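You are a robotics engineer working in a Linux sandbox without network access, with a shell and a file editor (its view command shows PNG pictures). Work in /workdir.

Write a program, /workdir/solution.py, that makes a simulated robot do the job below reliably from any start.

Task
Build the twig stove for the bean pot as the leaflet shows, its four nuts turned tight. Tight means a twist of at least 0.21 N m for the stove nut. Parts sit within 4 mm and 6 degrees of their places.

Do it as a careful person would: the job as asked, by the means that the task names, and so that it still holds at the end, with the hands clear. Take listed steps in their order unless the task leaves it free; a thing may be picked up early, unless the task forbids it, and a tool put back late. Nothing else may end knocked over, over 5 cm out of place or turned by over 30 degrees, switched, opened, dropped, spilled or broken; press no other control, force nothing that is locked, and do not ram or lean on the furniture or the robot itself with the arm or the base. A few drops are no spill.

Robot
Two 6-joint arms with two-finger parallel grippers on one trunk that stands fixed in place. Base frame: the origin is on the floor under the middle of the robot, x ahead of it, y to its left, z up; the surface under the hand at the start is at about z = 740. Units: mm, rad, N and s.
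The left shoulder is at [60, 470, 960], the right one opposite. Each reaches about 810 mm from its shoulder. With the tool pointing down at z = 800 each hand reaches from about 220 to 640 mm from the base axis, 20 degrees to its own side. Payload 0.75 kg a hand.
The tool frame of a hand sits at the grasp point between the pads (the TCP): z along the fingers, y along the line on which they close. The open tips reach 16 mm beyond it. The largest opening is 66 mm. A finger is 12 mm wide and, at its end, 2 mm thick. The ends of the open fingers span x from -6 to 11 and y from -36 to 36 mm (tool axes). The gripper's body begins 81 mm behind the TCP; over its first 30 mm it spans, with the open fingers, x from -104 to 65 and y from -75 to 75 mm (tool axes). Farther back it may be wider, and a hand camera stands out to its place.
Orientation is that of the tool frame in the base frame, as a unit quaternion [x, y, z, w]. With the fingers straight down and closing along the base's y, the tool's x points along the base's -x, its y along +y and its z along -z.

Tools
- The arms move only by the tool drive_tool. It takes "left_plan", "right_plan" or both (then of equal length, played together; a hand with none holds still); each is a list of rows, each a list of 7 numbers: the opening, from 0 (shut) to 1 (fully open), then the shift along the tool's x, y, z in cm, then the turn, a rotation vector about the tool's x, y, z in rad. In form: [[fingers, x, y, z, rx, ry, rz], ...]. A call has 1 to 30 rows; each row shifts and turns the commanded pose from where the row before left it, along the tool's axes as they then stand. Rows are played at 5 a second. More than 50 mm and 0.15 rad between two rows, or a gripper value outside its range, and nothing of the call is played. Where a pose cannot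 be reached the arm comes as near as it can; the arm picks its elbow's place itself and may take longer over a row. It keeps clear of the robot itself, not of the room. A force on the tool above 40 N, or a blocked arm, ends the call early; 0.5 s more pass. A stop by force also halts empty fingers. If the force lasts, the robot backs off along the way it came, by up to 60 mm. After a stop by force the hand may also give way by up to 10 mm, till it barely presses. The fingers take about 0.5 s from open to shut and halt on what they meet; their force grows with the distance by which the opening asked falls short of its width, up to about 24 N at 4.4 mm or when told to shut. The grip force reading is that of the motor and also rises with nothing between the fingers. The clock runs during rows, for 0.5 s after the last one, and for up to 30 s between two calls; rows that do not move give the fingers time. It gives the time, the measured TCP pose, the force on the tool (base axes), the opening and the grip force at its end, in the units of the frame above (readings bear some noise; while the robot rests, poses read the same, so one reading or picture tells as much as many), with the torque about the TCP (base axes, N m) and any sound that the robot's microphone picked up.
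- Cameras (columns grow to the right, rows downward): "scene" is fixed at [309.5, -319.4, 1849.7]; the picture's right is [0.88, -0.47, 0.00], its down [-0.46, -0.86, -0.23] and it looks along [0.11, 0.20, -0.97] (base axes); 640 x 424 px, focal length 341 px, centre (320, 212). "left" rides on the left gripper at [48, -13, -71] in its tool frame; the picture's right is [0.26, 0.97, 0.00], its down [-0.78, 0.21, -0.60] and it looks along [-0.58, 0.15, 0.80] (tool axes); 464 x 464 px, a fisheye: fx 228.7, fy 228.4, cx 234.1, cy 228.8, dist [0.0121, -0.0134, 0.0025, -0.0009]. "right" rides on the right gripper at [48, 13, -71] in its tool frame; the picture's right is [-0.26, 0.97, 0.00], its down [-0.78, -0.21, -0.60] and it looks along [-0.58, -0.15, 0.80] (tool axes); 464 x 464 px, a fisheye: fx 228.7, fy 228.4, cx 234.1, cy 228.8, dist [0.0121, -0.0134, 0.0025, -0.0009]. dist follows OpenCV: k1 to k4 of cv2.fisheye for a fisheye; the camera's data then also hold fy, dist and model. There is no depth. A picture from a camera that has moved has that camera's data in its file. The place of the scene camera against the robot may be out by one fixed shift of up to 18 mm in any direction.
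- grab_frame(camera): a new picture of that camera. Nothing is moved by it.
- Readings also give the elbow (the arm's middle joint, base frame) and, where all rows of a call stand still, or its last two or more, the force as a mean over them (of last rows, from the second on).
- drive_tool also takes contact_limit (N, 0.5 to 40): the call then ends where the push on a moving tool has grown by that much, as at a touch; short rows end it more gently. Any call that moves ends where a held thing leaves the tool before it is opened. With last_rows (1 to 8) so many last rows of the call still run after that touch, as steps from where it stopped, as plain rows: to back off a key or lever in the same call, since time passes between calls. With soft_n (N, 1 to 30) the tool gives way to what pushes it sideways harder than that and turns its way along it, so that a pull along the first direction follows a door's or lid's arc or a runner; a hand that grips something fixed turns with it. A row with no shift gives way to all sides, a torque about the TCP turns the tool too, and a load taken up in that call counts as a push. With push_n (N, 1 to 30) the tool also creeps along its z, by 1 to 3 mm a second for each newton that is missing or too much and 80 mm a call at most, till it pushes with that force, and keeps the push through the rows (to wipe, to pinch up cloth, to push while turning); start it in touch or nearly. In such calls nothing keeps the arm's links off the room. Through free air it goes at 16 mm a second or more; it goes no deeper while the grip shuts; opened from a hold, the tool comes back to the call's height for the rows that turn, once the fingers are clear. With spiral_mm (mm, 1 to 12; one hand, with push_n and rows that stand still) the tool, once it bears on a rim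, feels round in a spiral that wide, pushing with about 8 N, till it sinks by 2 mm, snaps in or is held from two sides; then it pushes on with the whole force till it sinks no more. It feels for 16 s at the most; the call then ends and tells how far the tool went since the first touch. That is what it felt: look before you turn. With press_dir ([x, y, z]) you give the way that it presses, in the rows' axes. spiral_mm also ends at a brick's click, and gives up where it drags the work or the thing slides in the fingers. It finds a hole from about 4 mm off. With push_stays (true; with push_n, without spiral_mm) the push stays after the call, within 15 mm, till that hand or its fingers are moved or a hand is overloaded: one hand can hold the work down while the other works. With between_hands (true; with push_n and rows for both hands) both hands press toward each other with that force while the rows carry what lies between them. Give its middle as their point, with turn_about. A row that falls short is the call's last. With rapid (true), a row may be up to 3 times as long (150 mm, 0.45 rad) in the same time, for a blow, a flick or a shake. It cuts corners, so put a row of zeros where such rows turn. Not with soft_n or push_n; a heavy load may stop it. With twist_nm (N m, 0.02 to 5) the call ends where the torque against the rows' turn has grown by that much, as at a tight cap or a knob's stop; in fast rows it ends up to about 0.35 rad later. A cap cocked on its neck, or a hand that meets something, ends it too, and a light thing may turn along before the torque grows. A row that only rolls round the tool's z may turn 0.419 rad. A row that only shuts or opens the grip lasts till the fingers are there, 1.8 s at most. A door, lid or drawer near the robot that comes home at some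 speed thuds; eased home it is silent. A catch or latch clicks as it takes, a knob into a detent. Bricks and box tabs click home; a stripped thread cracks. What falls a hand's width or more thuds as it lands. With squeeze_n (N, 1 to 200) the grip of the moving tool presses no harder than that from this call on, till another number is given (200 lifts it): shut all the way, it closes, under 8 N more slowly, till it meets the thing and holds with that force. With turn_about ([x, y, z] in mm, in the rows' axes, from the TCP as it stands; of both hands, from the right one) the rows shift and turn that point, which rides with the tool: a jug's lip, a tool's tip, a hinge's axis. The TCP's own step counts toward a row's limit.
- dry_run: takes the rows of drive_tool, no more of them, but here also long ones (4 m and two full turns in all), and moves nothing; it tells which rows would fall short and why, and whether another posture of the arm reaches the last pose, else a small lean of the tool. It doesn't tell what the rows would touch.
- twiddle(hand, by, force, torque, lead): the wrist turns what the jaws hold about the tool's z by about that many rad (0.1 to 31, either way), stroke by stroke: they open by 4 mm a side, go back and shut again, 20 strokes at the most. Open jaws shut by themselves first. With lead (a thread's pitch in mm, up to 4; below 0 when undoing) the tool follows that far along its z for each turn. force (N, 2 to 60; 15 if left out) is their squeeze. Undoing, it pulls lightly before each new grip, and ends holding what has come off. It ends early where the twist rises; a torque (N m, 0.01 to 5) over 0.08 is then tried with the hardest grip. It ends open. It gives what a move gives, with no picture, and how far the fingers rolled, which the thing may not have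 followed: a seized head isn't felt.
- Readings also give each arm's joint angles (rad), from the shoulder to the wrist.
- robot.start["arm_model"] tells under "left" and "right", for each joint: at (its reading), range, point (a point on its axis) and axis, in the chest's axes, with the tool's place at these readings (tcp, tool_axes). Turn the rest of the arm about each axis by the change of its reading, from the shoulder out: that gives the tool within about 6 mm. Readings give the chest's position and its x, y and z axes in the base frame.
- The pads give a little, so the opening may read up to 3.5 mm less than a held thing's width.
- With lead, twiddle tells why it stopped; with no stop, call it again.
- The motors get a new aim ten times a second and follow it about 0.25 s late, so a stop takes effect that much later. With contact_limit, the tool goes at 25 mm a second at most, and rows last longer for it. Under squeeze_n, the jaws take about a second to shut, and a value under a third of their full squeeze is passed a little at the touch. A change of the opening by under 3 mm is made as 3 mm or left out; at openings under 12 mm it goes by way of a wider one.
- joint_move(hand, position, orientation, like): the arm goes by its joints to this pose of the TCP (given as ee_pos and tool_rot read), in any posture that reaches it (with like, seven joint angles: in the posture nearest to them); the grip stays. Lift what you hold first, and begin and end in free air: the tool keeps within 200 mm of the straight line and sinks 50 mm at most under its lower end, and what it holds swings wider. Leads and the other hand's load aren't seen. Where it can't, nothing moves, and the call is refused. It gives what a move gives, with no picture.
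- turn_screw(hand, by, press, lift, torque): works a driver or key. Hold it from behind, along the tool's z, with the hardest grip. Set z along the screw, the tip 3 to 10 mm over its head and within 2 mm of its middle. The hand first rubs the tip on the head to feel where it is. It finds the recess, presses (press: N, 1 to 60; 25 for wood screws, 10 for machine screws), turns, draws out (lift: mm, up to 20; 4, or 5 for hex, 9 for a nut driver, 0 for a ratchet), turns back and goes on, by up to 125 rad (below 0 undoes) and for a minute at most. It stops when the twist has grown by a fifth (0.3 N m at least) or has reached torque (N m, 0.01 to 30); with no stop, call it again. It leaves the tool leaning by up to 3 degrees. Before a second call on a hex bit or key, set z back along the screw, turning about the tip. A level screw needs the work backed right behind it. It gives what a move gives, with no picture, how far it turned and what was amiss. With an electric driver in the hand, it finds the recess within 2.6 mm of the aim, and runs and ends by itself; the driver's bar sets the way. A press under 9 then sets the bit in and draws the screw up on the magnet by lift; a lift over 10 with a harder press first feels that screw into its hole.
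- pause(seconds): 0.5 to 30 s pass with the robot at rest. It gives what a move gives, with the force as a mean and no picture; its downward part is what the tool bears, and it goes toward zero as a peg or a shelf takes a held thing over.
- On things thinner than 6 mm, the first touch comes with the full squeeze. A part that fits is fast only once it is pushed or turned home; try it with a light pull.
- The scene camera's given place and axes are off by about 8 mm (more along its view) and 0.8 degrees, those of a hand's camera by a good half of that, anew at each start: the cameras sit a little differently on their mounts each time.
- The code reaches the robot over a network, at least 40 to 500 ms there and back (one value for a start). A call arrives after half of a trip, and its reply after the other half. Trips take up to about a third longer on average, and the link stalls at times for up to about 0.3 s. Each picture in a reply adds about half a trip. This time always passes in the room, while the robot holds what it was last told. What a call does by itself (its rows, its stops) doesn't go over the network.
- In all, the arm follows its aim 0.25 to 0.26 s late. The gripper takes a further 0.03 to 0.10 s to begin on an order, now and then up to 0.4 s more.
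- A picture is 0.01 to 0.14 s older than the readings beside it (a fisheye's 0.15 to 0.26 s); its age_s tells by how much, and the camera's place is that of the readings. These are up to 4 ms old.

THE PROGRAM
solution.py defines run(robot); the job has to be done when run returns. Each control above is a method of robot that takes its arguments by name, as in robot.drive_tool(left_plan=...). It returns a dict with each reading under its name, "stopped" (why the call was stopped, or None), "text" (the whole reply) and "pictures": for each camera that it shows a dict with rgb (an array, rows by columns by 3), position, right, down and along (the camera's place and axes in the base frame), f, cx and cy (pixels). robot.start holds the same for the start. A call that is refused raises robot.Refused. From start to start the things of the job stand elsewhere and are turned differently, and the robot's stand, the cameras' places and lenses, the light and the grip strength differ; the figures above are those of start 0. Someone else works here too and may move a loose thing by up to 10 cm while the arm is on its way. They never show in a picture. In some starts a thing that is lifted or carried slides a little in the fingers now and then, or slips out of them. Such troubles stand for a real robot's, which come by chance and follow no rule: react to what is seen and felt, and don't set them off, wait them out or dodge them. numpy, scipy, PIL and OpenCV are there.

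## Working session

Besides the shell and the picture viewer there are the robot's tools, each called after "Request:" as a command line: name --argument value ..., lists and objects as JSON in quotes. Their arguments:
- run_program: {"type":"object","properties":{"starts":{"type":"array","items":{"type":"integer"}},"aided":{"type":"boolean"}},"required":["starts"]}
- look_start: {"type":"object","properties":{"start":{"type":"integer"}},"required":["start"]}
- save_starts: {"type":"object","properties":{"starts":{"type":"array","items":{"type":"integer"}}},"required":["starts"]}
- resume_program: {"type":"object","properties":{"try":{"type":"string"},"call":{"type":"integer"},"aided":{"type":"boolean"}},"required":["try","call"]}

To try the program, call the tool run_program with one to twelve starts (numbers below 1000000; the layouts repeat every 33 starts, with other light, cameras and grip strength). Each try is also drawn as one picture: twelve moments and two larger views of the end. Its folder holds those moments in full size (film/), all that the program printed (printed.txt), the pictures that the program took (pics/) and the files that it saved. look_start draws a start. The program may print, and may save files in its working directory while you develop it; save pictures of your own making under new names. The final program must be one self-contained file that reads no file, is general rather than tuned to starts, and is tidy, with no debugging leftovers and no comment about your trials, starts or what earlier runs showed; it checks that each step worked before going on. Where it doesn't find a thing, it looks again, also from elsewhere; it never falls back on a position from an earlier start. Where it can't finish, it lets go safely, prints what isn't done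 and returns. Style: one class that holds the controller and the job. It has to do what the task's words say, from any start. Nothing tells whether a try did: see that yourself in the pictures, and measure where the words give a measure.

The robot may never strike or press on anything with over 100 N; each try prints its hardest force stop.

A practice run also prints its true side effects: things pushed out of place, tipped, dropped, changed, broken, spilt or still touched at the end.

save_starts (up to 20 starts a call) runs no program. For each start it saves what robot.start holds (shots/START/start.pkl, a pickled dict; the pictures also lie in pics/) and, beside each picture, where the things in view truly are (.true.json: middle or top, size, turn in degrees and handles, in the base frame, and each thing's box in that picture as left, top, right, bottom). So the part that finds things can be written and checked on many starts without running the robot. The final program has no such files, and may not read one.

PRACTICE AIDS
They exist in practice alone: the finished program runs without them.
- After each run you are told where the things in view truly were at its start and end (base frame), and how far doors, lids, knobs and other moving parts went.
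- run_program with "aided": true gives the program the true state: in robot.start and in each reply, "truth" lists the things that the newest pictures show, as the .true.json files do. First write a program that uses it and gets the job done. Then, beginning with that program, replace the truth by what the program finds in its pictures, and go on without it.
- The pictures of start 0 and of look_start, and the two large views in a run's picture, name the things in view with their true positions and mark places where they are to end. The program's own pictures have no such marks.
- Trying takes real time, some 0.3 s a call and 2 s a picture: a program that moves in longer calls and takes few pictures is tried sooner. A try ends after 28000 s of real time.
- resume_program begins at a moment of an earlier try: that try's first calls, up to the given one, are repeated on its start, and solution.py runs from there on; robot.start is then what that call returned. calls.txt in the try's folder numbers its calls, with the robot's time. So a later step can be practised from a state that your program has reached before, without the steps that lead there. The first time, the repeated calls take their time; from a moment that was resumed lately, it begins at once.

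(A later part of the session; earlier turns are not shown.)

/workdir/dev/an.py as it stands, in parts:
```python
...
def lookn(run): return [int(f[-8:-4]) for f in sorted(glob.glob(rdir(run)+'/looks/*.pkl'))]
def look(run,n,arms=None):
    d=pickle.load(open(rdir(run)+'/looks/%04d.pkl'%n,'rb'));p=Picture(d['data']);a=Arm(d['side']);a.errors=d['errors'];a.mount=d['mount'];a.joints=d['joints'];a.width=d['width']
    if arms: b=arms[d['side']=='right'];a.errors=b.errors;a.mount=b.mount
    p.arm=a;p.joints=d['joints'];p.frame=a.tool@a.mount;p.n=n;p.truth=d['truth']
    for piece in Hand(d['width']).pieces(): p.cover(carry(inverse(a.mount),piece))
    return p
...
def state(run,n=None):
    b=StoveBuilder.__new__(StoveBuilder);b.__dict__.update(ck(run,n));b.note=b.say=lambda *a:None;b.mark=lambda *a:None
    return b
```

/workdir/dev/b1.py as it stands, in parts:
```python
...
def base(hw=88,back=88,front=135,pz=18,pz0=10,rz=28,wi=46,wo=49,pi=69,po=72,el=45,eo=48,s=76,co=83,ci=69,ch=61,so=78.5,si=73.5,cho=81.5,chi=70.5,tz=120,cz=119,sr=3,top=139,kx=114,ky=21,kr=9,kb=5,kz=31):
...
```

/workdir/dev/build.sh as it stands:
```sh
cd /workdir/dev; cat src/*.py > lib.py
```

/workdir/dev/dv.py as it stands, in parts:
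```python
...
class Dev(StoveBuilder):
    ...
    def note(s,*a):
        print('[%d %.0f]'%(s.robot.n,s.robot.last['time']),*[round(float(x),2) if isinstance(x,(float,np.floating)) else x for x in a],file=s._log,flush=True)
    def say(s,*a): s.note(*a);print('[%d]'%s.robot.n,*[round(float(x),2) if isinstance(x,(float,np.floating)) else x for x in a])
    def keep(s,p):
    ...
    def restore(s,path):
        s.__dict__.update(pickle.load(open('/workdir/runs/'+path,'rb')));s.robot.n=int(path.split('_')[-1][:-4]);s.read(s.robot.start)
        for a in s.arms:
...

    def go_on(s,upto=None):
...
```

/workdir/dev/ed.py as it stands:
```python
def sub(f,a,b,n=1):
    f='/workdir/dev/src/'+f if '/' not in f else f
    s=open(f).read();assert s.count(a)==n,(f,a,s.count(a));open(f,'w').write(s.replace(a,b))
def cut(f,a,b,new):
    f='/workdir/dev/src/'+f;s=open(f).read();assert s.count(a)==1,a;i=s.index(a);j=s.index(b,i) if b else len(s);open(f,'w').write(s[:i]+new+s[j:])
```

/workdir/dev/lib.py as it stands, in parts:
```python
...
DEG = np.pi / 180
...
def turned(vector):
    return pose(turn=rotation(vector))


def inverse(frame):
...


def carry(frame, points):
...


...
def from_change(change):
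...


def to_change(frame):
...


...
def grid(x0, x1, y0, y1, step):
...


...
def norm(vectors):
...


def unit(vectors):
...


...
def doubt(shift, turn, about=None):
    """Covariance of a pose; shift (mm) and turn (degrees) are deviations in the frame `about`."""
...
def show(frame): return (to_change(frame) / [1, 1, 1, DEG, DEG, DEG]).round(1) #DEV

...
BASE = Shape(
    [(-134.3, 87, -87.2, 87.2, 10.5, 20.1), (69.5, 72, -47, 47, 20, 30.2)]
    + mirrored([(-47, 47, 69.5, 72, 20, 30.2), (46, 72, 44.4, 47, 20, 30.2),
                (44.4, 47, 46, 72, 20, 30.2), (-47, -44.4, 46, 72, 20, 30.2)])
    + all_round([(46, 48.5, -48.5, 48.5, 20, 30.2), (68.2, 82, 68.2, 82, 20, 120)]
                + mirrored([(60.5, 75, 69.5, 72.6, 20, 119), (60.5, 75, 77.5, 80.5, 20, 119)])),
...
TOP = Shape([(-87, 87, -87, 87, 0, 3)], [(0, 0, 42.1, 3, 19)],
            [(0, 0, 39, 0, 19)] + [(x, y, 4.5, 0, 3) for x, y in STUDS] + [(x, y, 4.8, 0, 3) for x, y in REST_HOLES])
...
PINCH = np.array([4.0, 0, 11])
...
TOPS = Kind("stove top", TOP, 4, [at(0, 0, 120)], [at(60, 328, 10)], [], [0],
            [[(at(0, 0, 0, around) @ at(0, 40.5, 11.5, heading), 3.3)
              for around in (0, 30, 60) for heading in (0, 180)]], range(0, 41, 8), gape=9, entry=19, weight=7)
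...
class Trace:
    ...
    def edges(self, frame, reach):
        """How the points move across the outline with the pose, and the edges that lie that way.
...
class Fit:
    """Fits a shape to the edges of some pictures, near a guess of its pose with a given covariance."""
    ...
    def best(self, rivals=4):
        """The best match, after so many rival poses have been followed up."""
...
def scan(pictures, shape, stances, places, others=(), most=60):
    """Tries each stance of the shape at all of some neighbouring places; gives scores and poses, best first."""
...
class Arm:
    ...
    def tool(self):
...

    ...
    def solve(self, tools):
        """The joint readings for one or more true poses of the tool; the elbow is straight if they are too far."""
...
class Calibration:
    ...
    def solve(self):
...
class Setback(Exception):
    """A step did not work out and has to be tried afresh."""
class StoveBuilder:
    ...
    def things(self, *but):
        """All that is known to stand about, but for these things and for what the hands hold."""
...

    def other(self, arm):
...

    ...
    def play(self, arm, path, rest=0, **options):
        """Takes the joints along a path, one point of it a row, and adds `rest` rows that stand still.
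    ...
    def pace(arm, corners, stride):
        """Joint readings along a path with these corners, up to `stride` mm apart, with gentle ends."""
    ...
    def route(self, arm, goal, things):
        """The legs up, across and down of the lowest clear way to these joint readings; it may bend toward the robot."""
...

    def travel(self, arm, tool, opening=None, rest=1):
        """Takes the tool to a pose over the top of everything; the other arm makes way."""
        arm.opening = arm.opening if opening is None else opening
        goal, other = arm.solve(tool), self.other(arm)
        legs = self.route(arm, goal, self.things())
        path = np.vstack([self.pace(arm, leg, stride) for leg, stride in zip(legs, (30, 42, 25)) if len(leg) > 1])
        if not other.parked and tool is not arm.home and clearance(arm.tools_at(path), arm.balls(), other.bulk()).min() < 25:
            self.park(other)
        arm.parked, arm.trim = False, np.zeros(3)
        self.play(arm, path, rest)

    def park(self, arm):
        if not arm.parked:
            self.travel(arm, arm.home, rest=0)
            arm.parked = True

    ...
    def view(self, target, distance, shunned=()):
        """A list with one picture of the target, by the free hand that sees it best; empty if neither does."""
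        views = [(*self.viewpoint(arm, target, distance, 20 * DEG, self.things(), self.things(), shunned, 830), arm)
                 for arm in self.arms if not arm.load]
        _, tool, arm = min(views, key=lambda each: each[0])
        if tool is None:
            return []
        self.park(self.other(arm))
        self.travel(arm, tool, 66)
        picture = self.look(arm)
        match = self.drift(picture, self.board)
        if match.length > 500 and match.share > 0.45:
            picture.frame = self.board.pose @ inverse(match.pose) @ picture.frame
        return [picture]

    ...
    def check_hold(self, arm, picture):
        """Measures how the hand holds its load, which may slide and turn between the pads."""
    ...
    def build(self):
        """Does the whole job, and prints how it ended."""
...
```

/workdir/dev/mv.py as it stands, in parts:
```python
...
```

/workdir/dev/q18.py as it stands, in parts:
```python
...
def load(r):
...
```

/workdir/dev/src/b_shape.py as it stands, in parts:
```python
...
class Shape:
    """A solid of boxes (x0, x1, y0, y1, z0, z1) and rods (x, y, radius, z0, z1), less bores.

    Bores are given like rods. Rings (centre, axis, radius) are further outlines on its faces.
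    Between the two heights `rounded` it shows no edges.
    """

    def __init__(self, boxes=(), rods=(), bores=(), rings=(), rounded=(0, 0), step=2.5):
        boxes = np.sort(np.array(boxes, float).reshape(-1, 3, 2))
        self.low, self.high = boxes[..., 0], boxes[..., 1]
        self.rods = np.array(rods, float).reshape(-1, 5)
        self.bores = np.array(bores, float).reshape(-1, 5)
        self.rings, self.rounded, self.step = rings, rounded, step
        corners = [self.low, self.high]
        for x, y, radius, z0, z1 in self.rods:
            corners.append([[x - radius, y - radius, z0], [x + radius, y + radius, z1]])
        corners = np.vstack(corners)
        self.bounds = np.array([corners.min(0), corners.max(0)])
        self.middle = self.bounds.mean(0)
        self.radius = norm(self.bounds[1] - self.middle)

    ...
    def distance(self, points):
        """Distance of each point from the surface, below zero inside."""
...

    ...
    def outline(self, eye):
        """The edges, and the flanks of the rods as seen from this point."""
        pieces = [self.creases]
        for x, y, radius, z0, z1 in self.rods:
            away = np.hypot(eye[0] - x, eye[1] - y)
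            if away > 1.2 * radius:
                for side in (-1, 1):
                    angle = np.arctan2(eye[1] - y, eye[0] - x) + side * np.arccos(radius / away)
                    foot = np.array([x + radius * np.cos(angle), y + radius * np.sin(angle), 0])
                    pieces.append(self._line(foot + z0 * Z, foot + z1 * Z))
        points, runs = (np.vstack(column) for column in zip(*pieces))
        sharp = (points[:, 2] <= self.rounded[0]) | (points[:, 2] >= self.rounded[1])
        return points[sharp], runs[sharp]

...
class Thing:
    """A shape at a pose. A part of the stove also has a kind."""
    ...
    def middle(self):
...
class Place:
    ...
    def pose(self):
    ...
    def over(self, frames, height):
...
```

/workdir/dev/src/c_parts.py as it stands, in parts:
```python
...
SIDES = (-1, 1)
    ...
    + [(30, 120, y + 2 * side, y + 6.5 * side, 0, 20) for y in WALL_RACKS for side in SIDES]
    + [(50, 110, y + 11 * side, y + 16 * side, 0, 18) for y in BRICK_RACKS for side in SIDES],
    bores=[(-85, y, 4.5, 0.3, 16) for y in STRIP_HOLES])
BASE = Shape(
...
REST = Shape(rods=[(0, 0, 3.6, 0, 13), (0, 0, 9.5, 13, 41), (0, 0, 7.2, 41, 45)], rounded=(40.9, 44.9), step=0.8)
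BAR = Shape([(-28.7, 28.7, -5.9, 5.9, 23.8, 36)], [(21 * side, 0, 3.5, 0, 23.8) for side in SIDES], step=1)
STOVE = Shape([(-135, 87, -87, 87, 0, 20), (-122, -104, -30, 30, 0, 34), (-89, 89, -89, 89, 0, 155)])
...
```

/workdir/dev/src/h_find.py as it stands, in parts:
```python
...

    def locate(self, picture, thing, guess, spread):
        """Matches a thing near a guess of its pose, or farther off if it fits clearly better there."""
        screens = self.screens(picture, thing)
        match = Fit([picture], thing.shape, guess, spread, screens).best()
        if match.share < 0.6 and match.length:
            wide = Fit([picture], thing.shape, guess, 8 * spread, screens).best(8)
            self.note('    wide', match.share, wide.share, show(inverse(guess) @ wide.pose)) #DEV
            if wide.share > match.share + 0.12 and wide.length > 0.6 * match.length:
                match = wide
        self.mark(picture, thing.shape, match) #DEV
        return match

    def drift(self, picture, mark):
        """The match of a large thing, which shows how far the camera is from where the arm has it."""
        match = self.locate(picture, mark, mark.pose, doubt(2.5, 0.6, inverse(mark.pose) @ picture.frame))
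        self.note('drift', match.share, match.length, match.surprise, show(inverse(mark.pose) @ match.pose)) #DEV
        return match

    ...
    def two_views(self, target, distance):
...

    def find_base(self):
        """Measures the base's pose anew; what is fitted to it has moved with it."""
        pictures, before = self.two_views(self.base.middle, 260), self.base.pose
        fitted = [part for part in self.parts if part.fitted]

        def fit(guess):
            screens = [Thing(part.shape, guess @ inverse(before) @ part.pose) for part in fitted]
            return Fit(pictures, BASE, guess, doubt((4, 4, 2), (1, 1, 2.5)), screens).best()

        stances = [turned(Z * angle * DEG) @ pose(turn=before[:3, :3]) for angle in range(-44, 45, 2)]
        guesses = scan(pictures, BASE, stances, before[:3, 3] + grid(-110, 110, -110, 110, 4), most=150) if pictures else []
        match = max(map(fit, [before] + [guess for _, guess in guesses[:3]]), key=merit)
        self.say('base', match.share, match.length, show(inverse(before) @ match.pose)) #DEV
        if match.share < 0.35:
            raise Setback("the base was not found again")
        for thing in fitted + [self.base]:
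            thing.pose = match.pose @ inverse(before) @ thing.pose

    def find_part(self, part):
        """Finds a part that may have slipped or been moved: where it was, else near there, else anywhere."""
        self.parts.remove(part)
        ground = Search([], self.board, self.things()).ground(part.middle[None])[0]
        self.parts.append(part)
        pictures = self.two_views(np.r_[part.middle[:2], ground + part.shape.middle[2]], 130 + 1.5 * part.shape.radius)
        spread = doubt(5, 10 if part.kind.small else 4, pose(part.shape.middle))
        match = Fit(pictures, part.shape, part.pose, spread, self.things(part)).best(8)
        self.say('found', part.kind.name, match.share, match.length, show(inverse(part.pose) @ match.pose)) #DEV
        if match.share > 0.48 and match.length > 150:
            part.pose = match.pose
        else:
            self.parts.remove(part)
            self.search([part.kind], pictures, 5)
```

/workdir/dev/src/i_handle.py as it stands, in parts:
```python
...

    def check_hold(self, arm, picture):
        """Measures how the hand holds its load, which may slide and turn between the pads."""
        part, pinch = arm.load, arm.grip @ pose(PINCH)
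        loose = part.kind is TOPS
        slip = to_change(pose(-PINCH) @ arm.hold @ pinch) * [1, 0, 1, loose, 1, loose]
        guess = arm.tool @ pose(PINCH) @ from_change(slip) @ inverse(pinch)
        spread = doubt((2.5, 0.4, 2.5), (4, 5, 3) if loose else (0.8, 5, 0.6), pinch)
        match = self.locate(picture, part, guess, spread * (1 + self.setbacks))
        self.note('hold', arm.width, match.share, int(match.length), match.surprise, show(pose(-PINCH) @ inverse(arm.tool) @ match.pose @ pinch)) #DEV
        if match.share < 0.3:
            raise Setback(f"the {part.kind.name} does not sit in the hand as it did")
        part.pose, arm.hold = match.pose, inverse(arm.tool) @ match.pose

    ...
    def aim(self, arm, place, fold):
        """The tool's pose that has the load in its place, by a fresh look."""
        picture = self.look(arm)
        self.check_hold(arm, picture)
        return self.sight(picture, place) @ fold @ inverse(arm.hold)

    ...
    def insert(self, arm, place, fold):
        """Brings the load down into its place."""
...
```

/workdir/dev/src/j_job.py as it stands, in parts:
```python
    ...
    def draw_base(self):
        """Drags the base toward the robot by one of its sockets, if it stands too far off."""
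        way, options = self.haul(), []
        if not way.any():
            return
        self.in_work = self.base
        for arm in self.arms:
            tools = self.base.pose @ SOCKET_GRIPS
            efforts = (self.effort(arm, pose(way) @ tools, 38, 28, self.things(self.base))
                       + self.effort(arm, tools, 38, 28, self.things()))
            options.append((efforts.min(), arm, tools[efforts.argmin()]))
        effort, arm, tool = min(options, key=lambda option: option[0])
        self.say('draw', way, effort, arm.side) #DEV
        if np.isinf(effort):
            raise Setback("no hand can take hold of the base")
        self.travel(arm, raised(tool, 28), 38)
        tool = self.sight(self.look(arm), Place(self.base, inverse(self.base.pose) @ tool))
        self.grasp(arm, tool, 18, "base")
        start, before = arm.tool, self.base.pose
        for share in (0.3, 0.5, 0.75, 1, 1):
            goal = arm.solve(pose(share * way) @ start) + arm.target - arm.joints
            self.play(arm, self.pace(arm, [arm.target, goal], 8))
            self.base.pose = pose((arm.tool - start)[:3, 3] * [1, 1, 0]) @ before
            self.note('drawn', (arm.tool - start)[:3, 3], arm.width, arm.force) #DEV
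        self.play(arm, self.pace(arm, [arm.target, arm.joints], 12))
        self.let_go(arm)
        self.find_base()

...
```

View /workdir/view/a.png

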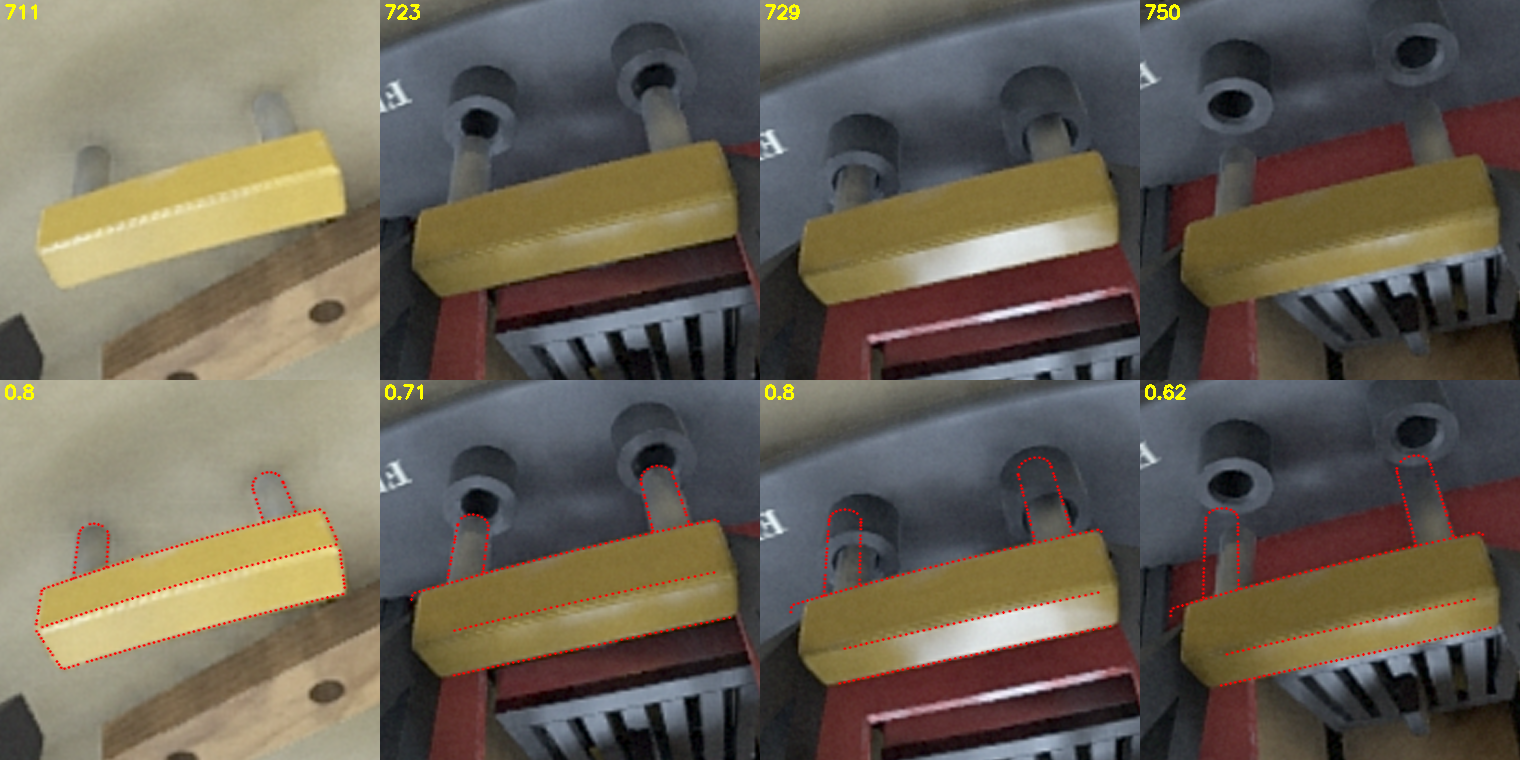

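```bash
cd /workdir/dev; cat > /tmp/e.py <<'E'
from ed import *
sub('b_shape.py','''    Between the two heights `rounded` it shows no edges.
''','''    Between the two heights `rounded` it shows no edges; if it is `chamfered`, only its silhouette counts.
''')
sub('b_shape.py','rounded=(0, 0), step=2.5):','rounded=(0, 0), chamfered=False, step=2.5):')
sub('b_shape.py','self.rings, self.rounded, self.step = rings, rounded, step','self.rings, self.rounded, self.chamfered, self.step = rings, rounded, chamfered, step')
sub('b_shape.py','''        return points[sharp], runs[sharp]''','''        if self.chamfered:
            sharp &= self.distance(points + unit(points - eye)) > -0.01
        return points[sharp], runs[sharp]''')
sub('c_parts.py','for side in SIDES], step=1)','for side in SIDES],\n            chamfered=True, step=1)')
E
python - < /tmp/e.py; sh build.sh; cat > q21.py <<'E'
"""replay of hold fits: run ck first last"""
from an import *
a=sys.argv[1].split(':');r=int(a[0]) if len(a)==1 else tuple(map(int,a))
b=state(r,int(sys.argv[2]));arm=[a for a in b.arms if a.load][0]
b.note=lambda *a:print('  ',*[round(float(x),2) if isinstance(x,(float,np.floating)) else x for x in a],end='')
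for n in lookn(r):
    if int(sys.argv[2])<n<=int(sys.argv[3]):
        p=look(r,n);arm.joints=p.joints;p.arm=arm;arm.load.pose=arm.tool@arm.hold;print(n,end='')
        b.check_hold(arm,p);k=arm.load
        print('  ',k.middle.round(),round(np.arccos(k.pose[2,2])/DEG),[(t['centre'],t.get('tilt')) for t in p.truth if t['name']==k.kind.name and norm(k.middle-t['centre'])<20])
E
python q21.py 44 720 780
```

```text
721   hold 57.3 0.76 417 0.77 [ 2.  -0.2 -3.6 -0.2 -1.4  0.2]   [331. -59. 818.] 0 [([329.0, -59.0, 816.0], 3)]
723   hold 57.3 0.76 419 2.55 [ 2.1 -0.5 -3.6 -0.9 -2.3 -0.1]   [332. -60. 811.] 1 [([330.0, -59.0, 810.0], 2)]
729   hold 57.3 0.79 341 1.97 [ 1.9 -0.3 -3.6 -0.9  0.5 -0.2]   [331. -59. 796.] 2 [([329.0, -58.0, 794.0], 2)]
732   hold 57.3 0.81 312 3.41 [ 2.2 -0.5 -4.5 -0.6  5.6 -0.1]   [329. -58. 792.] 4 [([328.0, -58.0, 790.0], 7)]
736   hold 57.3 0.64 428 1.92 [ 2.   0.  -3.6 -0.6  0.   0.1]   [338. -57. 812.] 12 [([336.0, -57.0, 811.0], 8)]
743   hold 57.3 0.84 324 1.6 [ 2.  -0.3 -3.8 -0.8  1.6 -0.2]   [332. -58. 793.] 1 [([330.0, -58.0, 791.0], 1)]
746   hold 57.3 0.8 311 2.57 [ 1.9 -0.5 -3.6 -0.7 -0.5 -0.2]   [331. -58. 792.] 12 [([328.0, -58.0, 790.0], 8)]
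750   hold 57.3 0.66 427 0.13 [ 1.8 -0.  -3.1 -0.1  0.1  0.2]   [338. -60. 811.] 12 [([335.0, -60.0, 811.0], 8)]
756   hold 57.3 0.73 429 0.94 [ 2.   0.1 -4.  -0.7  1.1  0. ]   [337. -55. 806.] 13 [([335.0, -55.0, 804.0], 10)]
758   hold 57.3 0.68 420 0.35 [ 1.7 -0.1 -3.1  0.2  0.3  0.2]   [337. -58. 812.] 11 [([335.0, -58.0, 811.0], 8)]
765   hold 57.3 0.77 361 0.67 [ 1.9  0.  -3.8 -0.6  1.  -0.1]   [331. -59. 799.] 6 [([329.0, -59.0, 798.0], 3)]
768   hold 57.3 0.84 311 1.83 [ 1.9 -0.4 -3.8 -0.6  0.8 -0.2]   [330. -58. 792.] 10 [([328.0, -58.0, 791.0], 7)]
773   hold 57.3 0.68 429 0.43 [ 1.4  0.1 -2.6  0.1  0.5  0.2]   [337. -58. 809.] 12 [([333.0, -58.0, 808.0], 9)]
780   hold 57.3 0.75 367 1.22 [ 1.9  0.1 -3.9 -0.7  1.  -0.1]   [331. -59. 799.] 7 [([329.0, -59.0, 798.0], 4)]
```

```bash
cd /workdir/dev; awk -F'[][ ]' '$2>=860' ../runs/044_start36/log.txt | grep -v settle | cut -c1-200 | head -90
```

```text
[862 1642] put 0.29
[865 1660] CHECKPOINT hover
[865 1660] joints [ 1.18  0.55  1.66 -0.69  0.87  1.65]
[866 1660] hold 57.1 0.67 606 24.93 [-2.4  0.4  9.4 -3.8 39.5 -3.5]
[866 1660] drift 0.66 1295.47 2.5 [ 2.  -0.1  1.   0.2 -0.8 -0.4]
[870 1669]     wide 0.56 0.57 [-0.3 -3.4 -0.6 -8.7  0.6  4. ]
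[870 1669] hold 57.1 0.56 497 5.44 [-2.4  0.3 11.1 -2.5 47.9 -2.1]
[870 1669] drift 0.6 1689.94 1.76 [ 2.5 -0.7  0.4  0.1 -0.5 -0.3]
[871 1672] lower 18.8 [  0.2    1.05 -19.5 ] [-0.2 -0.3  2.6]
[872 1673] lower 15.8 [  0.07  -0.15 -17.92] [-1.1 -6.2  2.5]
[873 1674] lower 12.8 [  0.14  -0.73 -13.87] [-0.2 -6.   3.7]
[874 1675] lower 9.8 [  0.03  -1.4  -10.27] [-0.7 -5.8  3.3]
[875 1676] lower 6.8 [-0.27 -3.05 -9.31] [-1.2  0.7  2.3]
[876 1676] TEXT right hand out of reach, approached as far as the arm can: row 1 (row 1: the arm would meet the robot's body; short by 6.0 mm and 0.0 rad)
[876 1676] SETBACK a pose was out of reach
[882 1693] drift 0.68 1524.03 0.74 [ 1.8  0.9  0.1 -0.1 -0.1  0.1]
[884 1695] drift 0.72 1508.5 0.82 [ 1.8  0.9 -0.  -0.1 -0.   0.1]
[884 1695] base 0.3 776.9 [  -0.3 -116.3   -4.7    0.8   -0.2   17.9]
[884 1695] SETBACK the base was not found again
[887 1701] put 6.58
[888 1709] CHECKPOINT hover
[888 1709] joints [0.49 0.65 1.6  0.14 1.28 0.45]
[889 1709]     wide 0.59 0.55 [-0.9 18.5  0.4  0.9  0.3  3.7]
[889 1709] hold 57.1 0.59 668 1.87 [-5.6  0.2 18.3  0.3 47.2  1. ]
[889 1709] drift 0.63 3150.75 0.91 [ 1.1  0.9  2.5  0.2 -0.1  0.1]
[893 1714]     wide 0.57 0.61 [-1.7  9.1  0.   0.2  0.4  1.8]
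[893 1714] hold 57.1 0.57 675 1.13 [-6.1 -0.1 19.7 -1.6 47.1 -0.9]
[893 1714] drift 0.63 3061.84 1.24 [ 1.3  1.   3.2  0.3 -0.1  0. ]
[894 1716] lower 5.0 [ 0.84  0.73 -3.8 ] [-6.4 -3.7  0.8]
[895 1717] lower 2.0 [-1.44 -0.41 -0.24] [-5.7 -3.   2.3]
[896 1717] hold 57.1 0.68 354 3.82 [-9.3  1.6 27.1 -0.1 46.6  0.6]
[896 1717] drift 0.62 3107.26 1.14 [ 1.6  0.9  2.8  0.3 -0.1 -0. ]
[896 1717] in 0 -6.83 2.47 [ 2.19  0.66 -0.23]
[896 1717] inserted twig bar 0 -6.83 2.47
[899 1721] again twig bar 0.72 342.0 23.79 [  1.5  -5.6  14.2 -14.2  -3.7  -8.1]
[899 1721] move twig bar 10.6 right 35
[901 1729] again twig bar 0.69 426.0 4.35 [ 0.1 -1.   0.4  1.3  0.5 -9.9]
[907 1739] gripped 0.0 57.4
[907 1739] SETBACK the fingers did not get the twig bar
[917 1759]     wide 0.59 0.59 [ 0.   1.8  1.4  0.1 -0.4  0.2]
[917 1759] drift 0.59 3734.85 1.16 [ 0.1  1.8  1.5  0.1 -0.3  0.2]
[919 1762] drift 0.64 2941.75 1.41 [1.  0.4 2.6 0.3 0.2 0. ]
[919 1762] found twig bar 0.64 664.0 [-14.3   0.6  -9.9   6.   -6.4  15.8]
[919 1762] move twig bar 7.03 right 1
[921 1766] again twig bar 0.62 536.1 4.48 [ 0.5 -0.7  2.1 -5.6  1.2 -8.1]
[927 1776] gripped 57.8 57.4
[929 1778] hold 57.8 0.61 521 4.75 [ 0.9  0.2  1.2 -4.3  3.1 -1.8]
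[929 1778] put inf
[929 1778] SETBACK the twig bar can't be put down as it is held
[929 1778] put 1.8
[930 1784] CHECKPOINT hover
[930 1784] joints [0.48 0.73 1.52 0.15 1.36 0.45]
[931 1784] hold 57.8 0.61 639 15.8 [ 1.2 -0.2 -0.4 -2.8 -1.3  1. ]
[931 1784] drift 0.62 3322.0 1.03 [ 1.   0.7  2.8  0.3 -0.2  0. ]
[935 1788]     wide 0.58 0.59 [ 0.6  1.8 -0.  -0.4 -2.8  3.4]
[935 1788] hold 57.8 0.58 640 21.78 [ 2.3 -0.7 -2.1 -2.7 -1.6  1.5]
[935 1788] drift 0.61 3401.81 1.12 [ 1.   1.   2.5  0.2 -0.3  0.1]
[936 1790] lower 5.0 [-0.63 -0.   -7.41] [-9.3 -4.8  9.1]
[937 1791] lower 2.0 [-1.54  0.   -5.29] [-4.1 -3.7 10.8]
[938 1792] lower -1.0 [-1.64  0.13 -5.23] [-4.  -4.2 16.4]
[939 1798] rubbed [-2.29  0.25 -4.57] [5.6 2.1 3.1]
[940 1798]     wide 0.48 0.59 [ 2.   1.   0.4  0.1 -2.5  5.6]
[940 1798] hold 57.3 0.48 520 10.83 [ 2.4 -0.8 -2.7 -1.3  1.1  1.2]
[940 1798]     wide 0.59 0.59 [ 1.8  1.1  2.8  0.3 -0.1 -0. ]
[940 1798] drift 0.59 3077.39 1.2 [ 1.8  1.1  2.7  0.3 -0.2 -0. ]
[940 1798] in 0 6.71 3.06 [ 0.55 -2.46 -1.34]
[942 1800]     wide 0.53 0.52 [ 1.9  0.4 -0.3  5.3 -1.9  0.7]
[942 1800] hold 57.3 0.53 521 13.49 [ 1.4  0.7 -0.5 -1.6  5.8  1.3]
[942 1800] drift 0.6 3029.66 1.03 [ 1.4  1.2  2.3  0.2 -0.2  0. ]
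[943 1803] lower 5.0 [ 0.41  0.71 -4.14] [ 9.3  3.6 -5.7]
[944 1804] lower 2.0 [-0.67  0.24 -3.09] [-2.7 -2.7  5.3]
[945 1804] lower -1.0 [-0.25 -0.16 -2.24] [-5.4 -4.2 10.5]
[946 1805] lower -4.0 [-0.34 -0.19 -2.29] [-5.7 -4.5 16.1]
[947 1812] rubbed [-2.39 -0.2  -2.14] [5.  1.  8.9]
[948 1812] hold 57.3 0.6 571 9.14 [ 1.4  0.9 -1.  -1.4  7.7  0.8]
[948 1812]     wide 0.6 0.59 [ 1.1  1.   2.1  0.1 -0.1  0.1]
[948 1812] drift 0.6 2756.77 0.98 [ 1.2  1.   2.2  0.1 -0.1  0.1]
[948 1812] in 1 3.56 2.94 [-0.33 -1.8  -0.63]
[948 1812] inserted twig bar 1 3.56 2.94
[951 1816] again twig bar 0.69 538.0 6.04 [  1.   -0.3   0.8 -10.4   0.5   0.5]
```

```bash
cd /workdir/dev; cat > /tmp/e.py <<'E'
from ed import *
cut('h_find.py','    def locate(','    def drift(','''    def locate(self, picture, thing, guess, spread, *others):
        """Matches a thing near a guess of its pose; or farther off, or near other guesses, if it fits clearly better."""
        screens = self.screens(picture, thing)
        match = Fit([picture], thing.shape, guess, spread, screens).best()
        if match.share < 0.6 + 0.2 * self.setbacks and match.length:
            wide = [Fit([picture], thing.shape, each, 8 * spread, screens).best(6) for each in (guess, *others)]
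            self.note('    wide', match.share, max(wide, key=merit).share, show(inverse(guess) @ max(wide, key=merit).pose)) #DEV
            match = max((each for each in wide if each.share > match.share + 0.1 and each.length > 0.6 * match.length),
                        key=merit, default=match)
        self.mark(picture, thing.shape, match) #DEV
        return match

''')
cut('h_find.py','    def find_base(','    def find_part(','''    def find_stove(self):
        """Measures the pose of the base and what is fitted to it anew; by the top, once that hides the base."""
        fitted = [part for part in self.parts if part.fitted] + [self.base]
        mark = next(thing for thing in fitted if thing.shape in (TOP, BASE))
        pictures, before = self.two_views(mark.middle, 260), mark.pose

        def fit(guess):
            screens = [Thing(thing.shape, guess @ inverse(before) @ thing.pose) for thing in fitted if thing is not mark]
            return Fit(pictures, mark.shape, guess, doubt((4, 4, 1.5), (0.6, 0.6, 2.5)), screens).best()

        stances = [turned(Z * angle * DEG) @ pose(turn=before[:3, :3]) for angle in range(-40, 41, 2)]
        places = before[:3, 3] + grid(-112, 112, -112, 112, 4)
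        guesses = scan(pictures, mark.shape, stances, places, most=150)[:3] if pictures else []
        match = max(map(fit, [before] + [guess for _, guess in guesses]), key=merit)
        self.say('base', match.share, match.length, show(inverse(before) @ match.pose)) #DEV
        if match.share < 0.35:
            raise Setback("the stove was not found again")
        for thing in fitted:
            thing.pose = match.pose @ inverse(before) @ thing.pose

''')
sub('j_job.py','self.find_base()','self.find_stove()',2)
cut('i_handle.py','    def check_hold(','''        self.note('hold\'''','''    def check_hold(self, arm, picture, turn=5):
        """Measures how the hand holds its load, which may slide, and turn by some degrees, between the pads."""
        part, pinch = arm.load, arm.grip @ pose(PINCH)
        loose = part.kind is TOPS
        slips = [to_change(pose(-PINCH) @ arm.hold @ pinch) * [1, 0, 1, loose, 1, loose]]
        slips += [np.r_[0 * Y, angle * DEG * Y] for angle in (-40, -20, 0, 20, 40) if self.setbacks]
        guess, *others = (arm.tool @ pose(PINCH) @ from_change(slip) @ inverse(pinch) for slip in slips)
        spread = doubt((2.5, 0.4, 2.5), (4, 5, 3) if loose else (0.8, turn, 0.6), pinch)
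        match = self.locate(picture, part, guess, spread, *others)
''')
sub('i_handle.py','''    def aim(self, arm, place, fold):
        """The tool's pose that has the load in its place, by a fresh look."""
        picture = self.look(arm)
        self.check_hold(arm, picture)
''','''    def aim(self, arm, place, fold, turn=2):
        """The tool's pose that has the load in its place, by a fresh look."""
        picture = self.look(arm)
        self.check_hold(arm, picture, turn)
''')
sub('i_handle.py','''tool, inside = self.aim(arm, place, fold), max''','''tool, inside = self.aim(arm, place, fold, 5), max''')
sub('i_handle.py','''(1.2, 1.2, 4))
            tool = self.aim(arm, place, fold)''','''(1.2, 1.2, 4))
            tool = self.aim(arm, place, fold, 5 if attempt else 2)''')
sub('i_handle.py','''            if height < place.fall + 4.5 and aside < 5:''','''            if height < place.fall + 4.5 and aside < (5 if place.entry else 10):''')
sub('i_handle.py','''        shares = np.linspace(0, 1, 28)
''','''        if place.entry:
            self.rub(arm, place.over(tool, height - 6))

    def rub(self, arm, tool):
        """Moves round this pose of the tool in a spiral."""
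        shares = np.linspace(0, 1, 28)
''')
sub('i_handle.py','''shifts @ place.over(tool, height - 6)), rest=1)
        self.note('rubbed', carry(tool, foot) - carry(arm.tool, foot), arm.force) #DEV''','''shifts @ tool), rest=1)
        self.note('rubbed', (tool - arm.tool)[:3, 3], arm.force) #DEV''')
E
python - < /tmp/e.py; sh build.sh; python -c "import lib"
cd /workdir; cat > solution.py <<'E'
import sys,time
sys.path.insert(0,'/workdir/dev')
from dv import *
def run(robot):
    b=Dev(robot);b.restore('044_start36/ck_708.pkl')
    b.go_on();b.find_stove()
E
```

```text
(no output)
```

Request:
resume_program --try "044_start36" --call 708 --aided true

```text
start 36: the program ran to its end; ended at 1453 s after 34 calls; force stops 0; side effects: none; picture: runs/045_start36/film.png
truly, at the start (base frame, mm): stove base middle [419.0, -58.0, 821.0], turned -90.0 degrees; ash pan middle [477.0, 107.0, 763.0], turned -90.0 degrees; fire grate middle [352.0, 107.0, 766.0], turned -90.0 degrees; fire brick middle [462.0, -188.0, 795.0], turned 0.0 degrees; fire brick middle [462.0, -236.0, 795.0], turned 0.0 degrees; fire brick middle [462.0, -284.0, 795.0], turned 0.0 degrees; stove wall middle [457.0, -451.0, 801.0], turned 0.0 degrees; stove wall middle [457.0, -411.0, 801.0], turned 0.0 degrees; stove wall middle [457.0, -371.0, 801.0], turned 0.0 degrees; stove front middle [457.0, -331.0, 801.0], turned 0.0 degrees; stove top middle [442.0, 270.0, 771.0], turned -90.0 degrees; pot rest middle [355.0, -171.0, 774.0], turned 176.0 degrees; pot rest middle [338.0, -506.0, 749.0], turned -170.0 degrees; pot rest middle [215.0, -172.0, 762.0], turned 117.0 degrees; pot rest middle [215.0, -409.0, 762.0], turned 107.0 degrees; twig bar middle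 [360.0, -240.0, 770.0], turned -109.0 degrees
truly, at the end (base frame, mm): stove base middle [419.0, -58.0, 821.0], turned -90.0 degrees; ash pan middle [442.0, -59.0, 783.0], turned -90.0 degrees; fire grate middle [442.0, -58.0, 801.0], turned -90.0 degrees; fire brick middle [501.0, -59.0, 815.0], turned 90.0 degrees; fire brick middle [443.0, 1.0, 815.0], turned 180.0 degrees; fire brick middle [443.0, -117.0, 815.0], turned 0.0 degrees; stove front middle [367.0, -58.0, 821.0], turned -90.0 degrees; stove top middle [442.0, -58.0, 881.0], turned -180.0 degrees; pot rest middle [442.0, 3.0, 884.0], turned 168.0 degrees; pot rest middle [382.0, -57.0, 884.0], turned -13.0 degrees; pot rest middle [442.0, -119.0, 884.0], turned 29.0 degrees; pot rest middle [503.0, -57.0, 884.0], turned -56.0 degrees; twig bar middle [330.0, -57.0, 790.0], turned 90.0 degrees; stove nut middle [367.0, 17.0, 882.0], turned 180.0 degrees; stove nut middle [517.0, -133.0, 882.0], turned 54.0 degrees; stove nut middle [517.0, 17.0, 882.0], turned -46.0 degrees
[708] move twig bar 0.65 right 1
[733] inserted twig bar 0 1.92 3.05
[736] seated twig bar 0.93 1.83 [ 0.4  1.7  0.   3.6  0.7 -0.2]
[]
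[742] base 0.74 2252.23 [-0.1  0.8 -0.8  0.1 -0.1  0.1]
```

View /workdir/runs/045_start36/film.png

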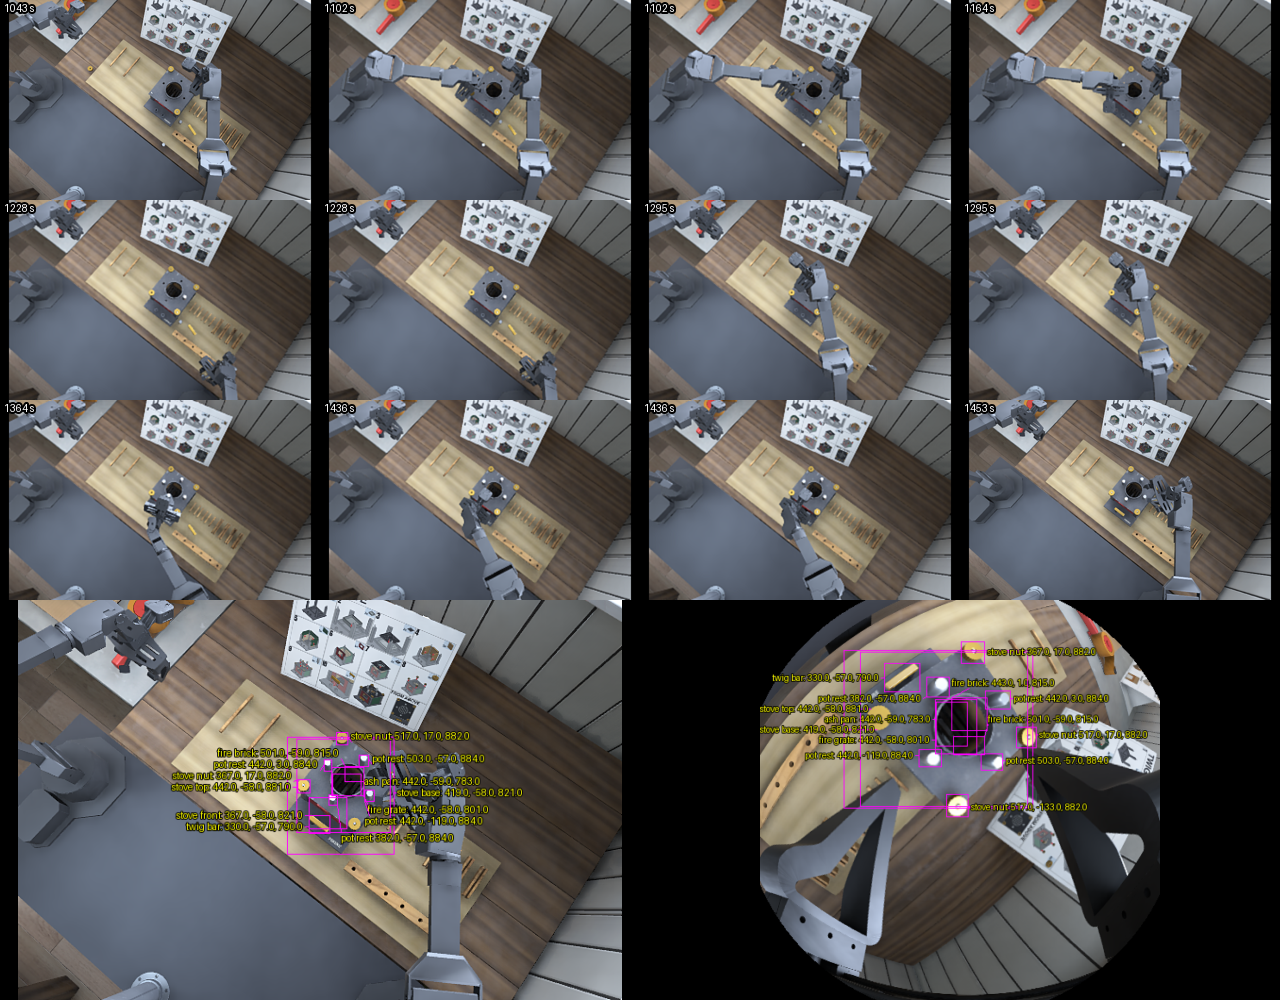

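```bash
cd /workdir; ls runs/045_start36 runs/045_start36/film; tail -5 runs/045_start36/calls.txt; cd dev; python - <<'E'
from an import *
for n in (736,740,742): print(n,[(t['name'],t['centre'],t.get('yaw'),t.get('tilt')) for t in look(45,n).truth if t['name'] in('twig bar','pot rest','fire brick','stove front')])
E
```

```text
runs/045_start36:
calls.txt
ck_719.pkl
ck_736.pkl
film
film.png
log.txt
looks
marks.pkl
moves.pkl
pics
printed.txt
replies.pkl
solution.py

runs/045_start36/film:
00_1043s.png
01_1102s.png
02_1102s.png
03_1164s.png
04_1228s.png
05_1228s.png
06_1295s.png
07_1295s.png
08_1364s.png
09_1436s.png
10_1436s.png
11_1453s.png
738 1445.0 s drive_tool
739 1445.1 s grab_frame
740 1449.0 s drive_tool
741 1452.3 s drive_tool
742 1452.4 s grab_frame
736 [('fire brick', [501.0, -59.0, 815.0], 90.0, 0), ('fire brick', [443.0, 1.0, 815.0], 180.0, 0), ('fire brick', [443.0, -117.0, 815.0], 0.0, 0), ('stove front', [367.0, -58.0, 821.0], -90.0, 0), ('pot rest', [442.0, 3.0, 884.0], 168.0, 0), ('pot rest', [382.0, -57.0, 884.0], -13.0, 0), ('pot rest', [442.0, -119.0, 884.0], 29.0, 0), ('pot rest', [503.0, -57.0, 884.0], -56.0, 0), ('twig bar', [330.0, -57.0, 790.0], 90.0, 0)]Traceback (most recent call last):
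  File "<stdin>", line 2, in <module>
  File "/workdir/dev/an.py", line 6, in look
    d=pickle.load(open(rdir(run)+'/looks/%04d.pkl'%n,'rb'));p=Picture(d['data']);a=Arm(d['side']);a.errors=d['errors'];a.mount=d['mount'];a.joints=d['joints'];a.width=d['width']
                  ~~~~^^^^^^^^^^^^^^^^^^^^^^^^^^^^^^^^^^^^
FileNotFoundError: [Errno 2] No such file or directory: '/workdir/runs/045_start36/looks/0740.pkl'
```

```bash
cd /workdir/dev; cat > /tmp/e.py <<'E'
from ed import *
cut('g_robot.py','    def travel(','    def park(','''    def travel(self, arm, tool, opening=None, rest=1):
        """Takes the tool to a pose over the top of everything; the other arm makes way."""
        if tool is not arm.home:
            self.park(self.other(arm))
        arm.opening = arm.opening if opening is None else opening
        legs = self.route(arm, arm.solve(tool), self.things())
        path = np.vstack([self.pace(arm, leg, stride) for leg, stride in zip(legs, (30, 42, 25)) if len(leg) > 1])
        arm.parked, arm.trim = False, np.zeros(3)
        self.play(arm, path, rest)

''')
sub('h_find.py','''        self.park(self.other(arm))
''','')
sub('/workdir/dev/dv.py',"def say(s,*a): s.note(*a);print('[%d]'%s.robot.n,*[round(float(x),2) if isinstance(x,(float,np.floating)) else x for x in a])","def say(s,*a): s.note('*',*a)")
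E
python - < /tmp/e.py; sh build.sh; python -c "import lib"
cat > sm.py <<'E'
"""sm.py RUN... : compact summary of runs"""
import sys,glob,re
for run in sys.argv[1:]:
  a=run.split(':')
  for d in sorted(glob.glob('/workdir/runs/%03d_start%s'%(int(a[0]),a[1] if len(a)>1 else '*'))):
    o=[]
    for l in open(d+'/log.txt'):
        m=re.match(r'\[(\d+) (\d+)\] (.*)',l)
        if not m: continue
        n,t,s=m.groups();w=s.split()
        if w[0]=='SETBACK': o.append('\n   !![%s] %s;'%(n,' '.join(w[1:])[:95]))
        elif w[0]=='*':
            if w[1]=='move': o.append('%s%s%.0f%s'%(w[3][0].upper() if w[3]!='bar' else 'Y',w[5][0],min(99,float(w[4])),'' if w[6]=='1' else '~'))
            elif w[1]=='inserted':
                if w[4]!='0': o.append('(x%d@%s)'%(int(w[4])+1,n))
            elif w[1]=='seated':
                if float(w[4])<.5 or float(w[5])>10: o.append('(s%s/%s@%s)'%(w[4],w[5],n))
            elif w[1]=='stroke': o.append('t%s'%w[4])
            elif w[1]=='search':
                if w[2]!='0' or w[3]!='[]': o.append('{search%s %s}'%(w[2],s.split('[')[1].split(']')[0].replace("'",'')))
            else: o.append('{%s@%s}'%(re.sub(r' +',' ',' '.join(w[1:])),n))
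    print(d.split('/')[-1],t+'s',' '.join(o))
E
cd /workdir; cat > solution.py <<'E'
import sys,time
sys.path.insert(0,'/workdir/dev')
from dv import *
import lib
lib.print=lambda *a:None
class Part(Dev):
    def assemble(s,kinds): return super().assemble(kinds[:10])
def run(robot): Part(robot).build()
E
```

```text
(no output)
```

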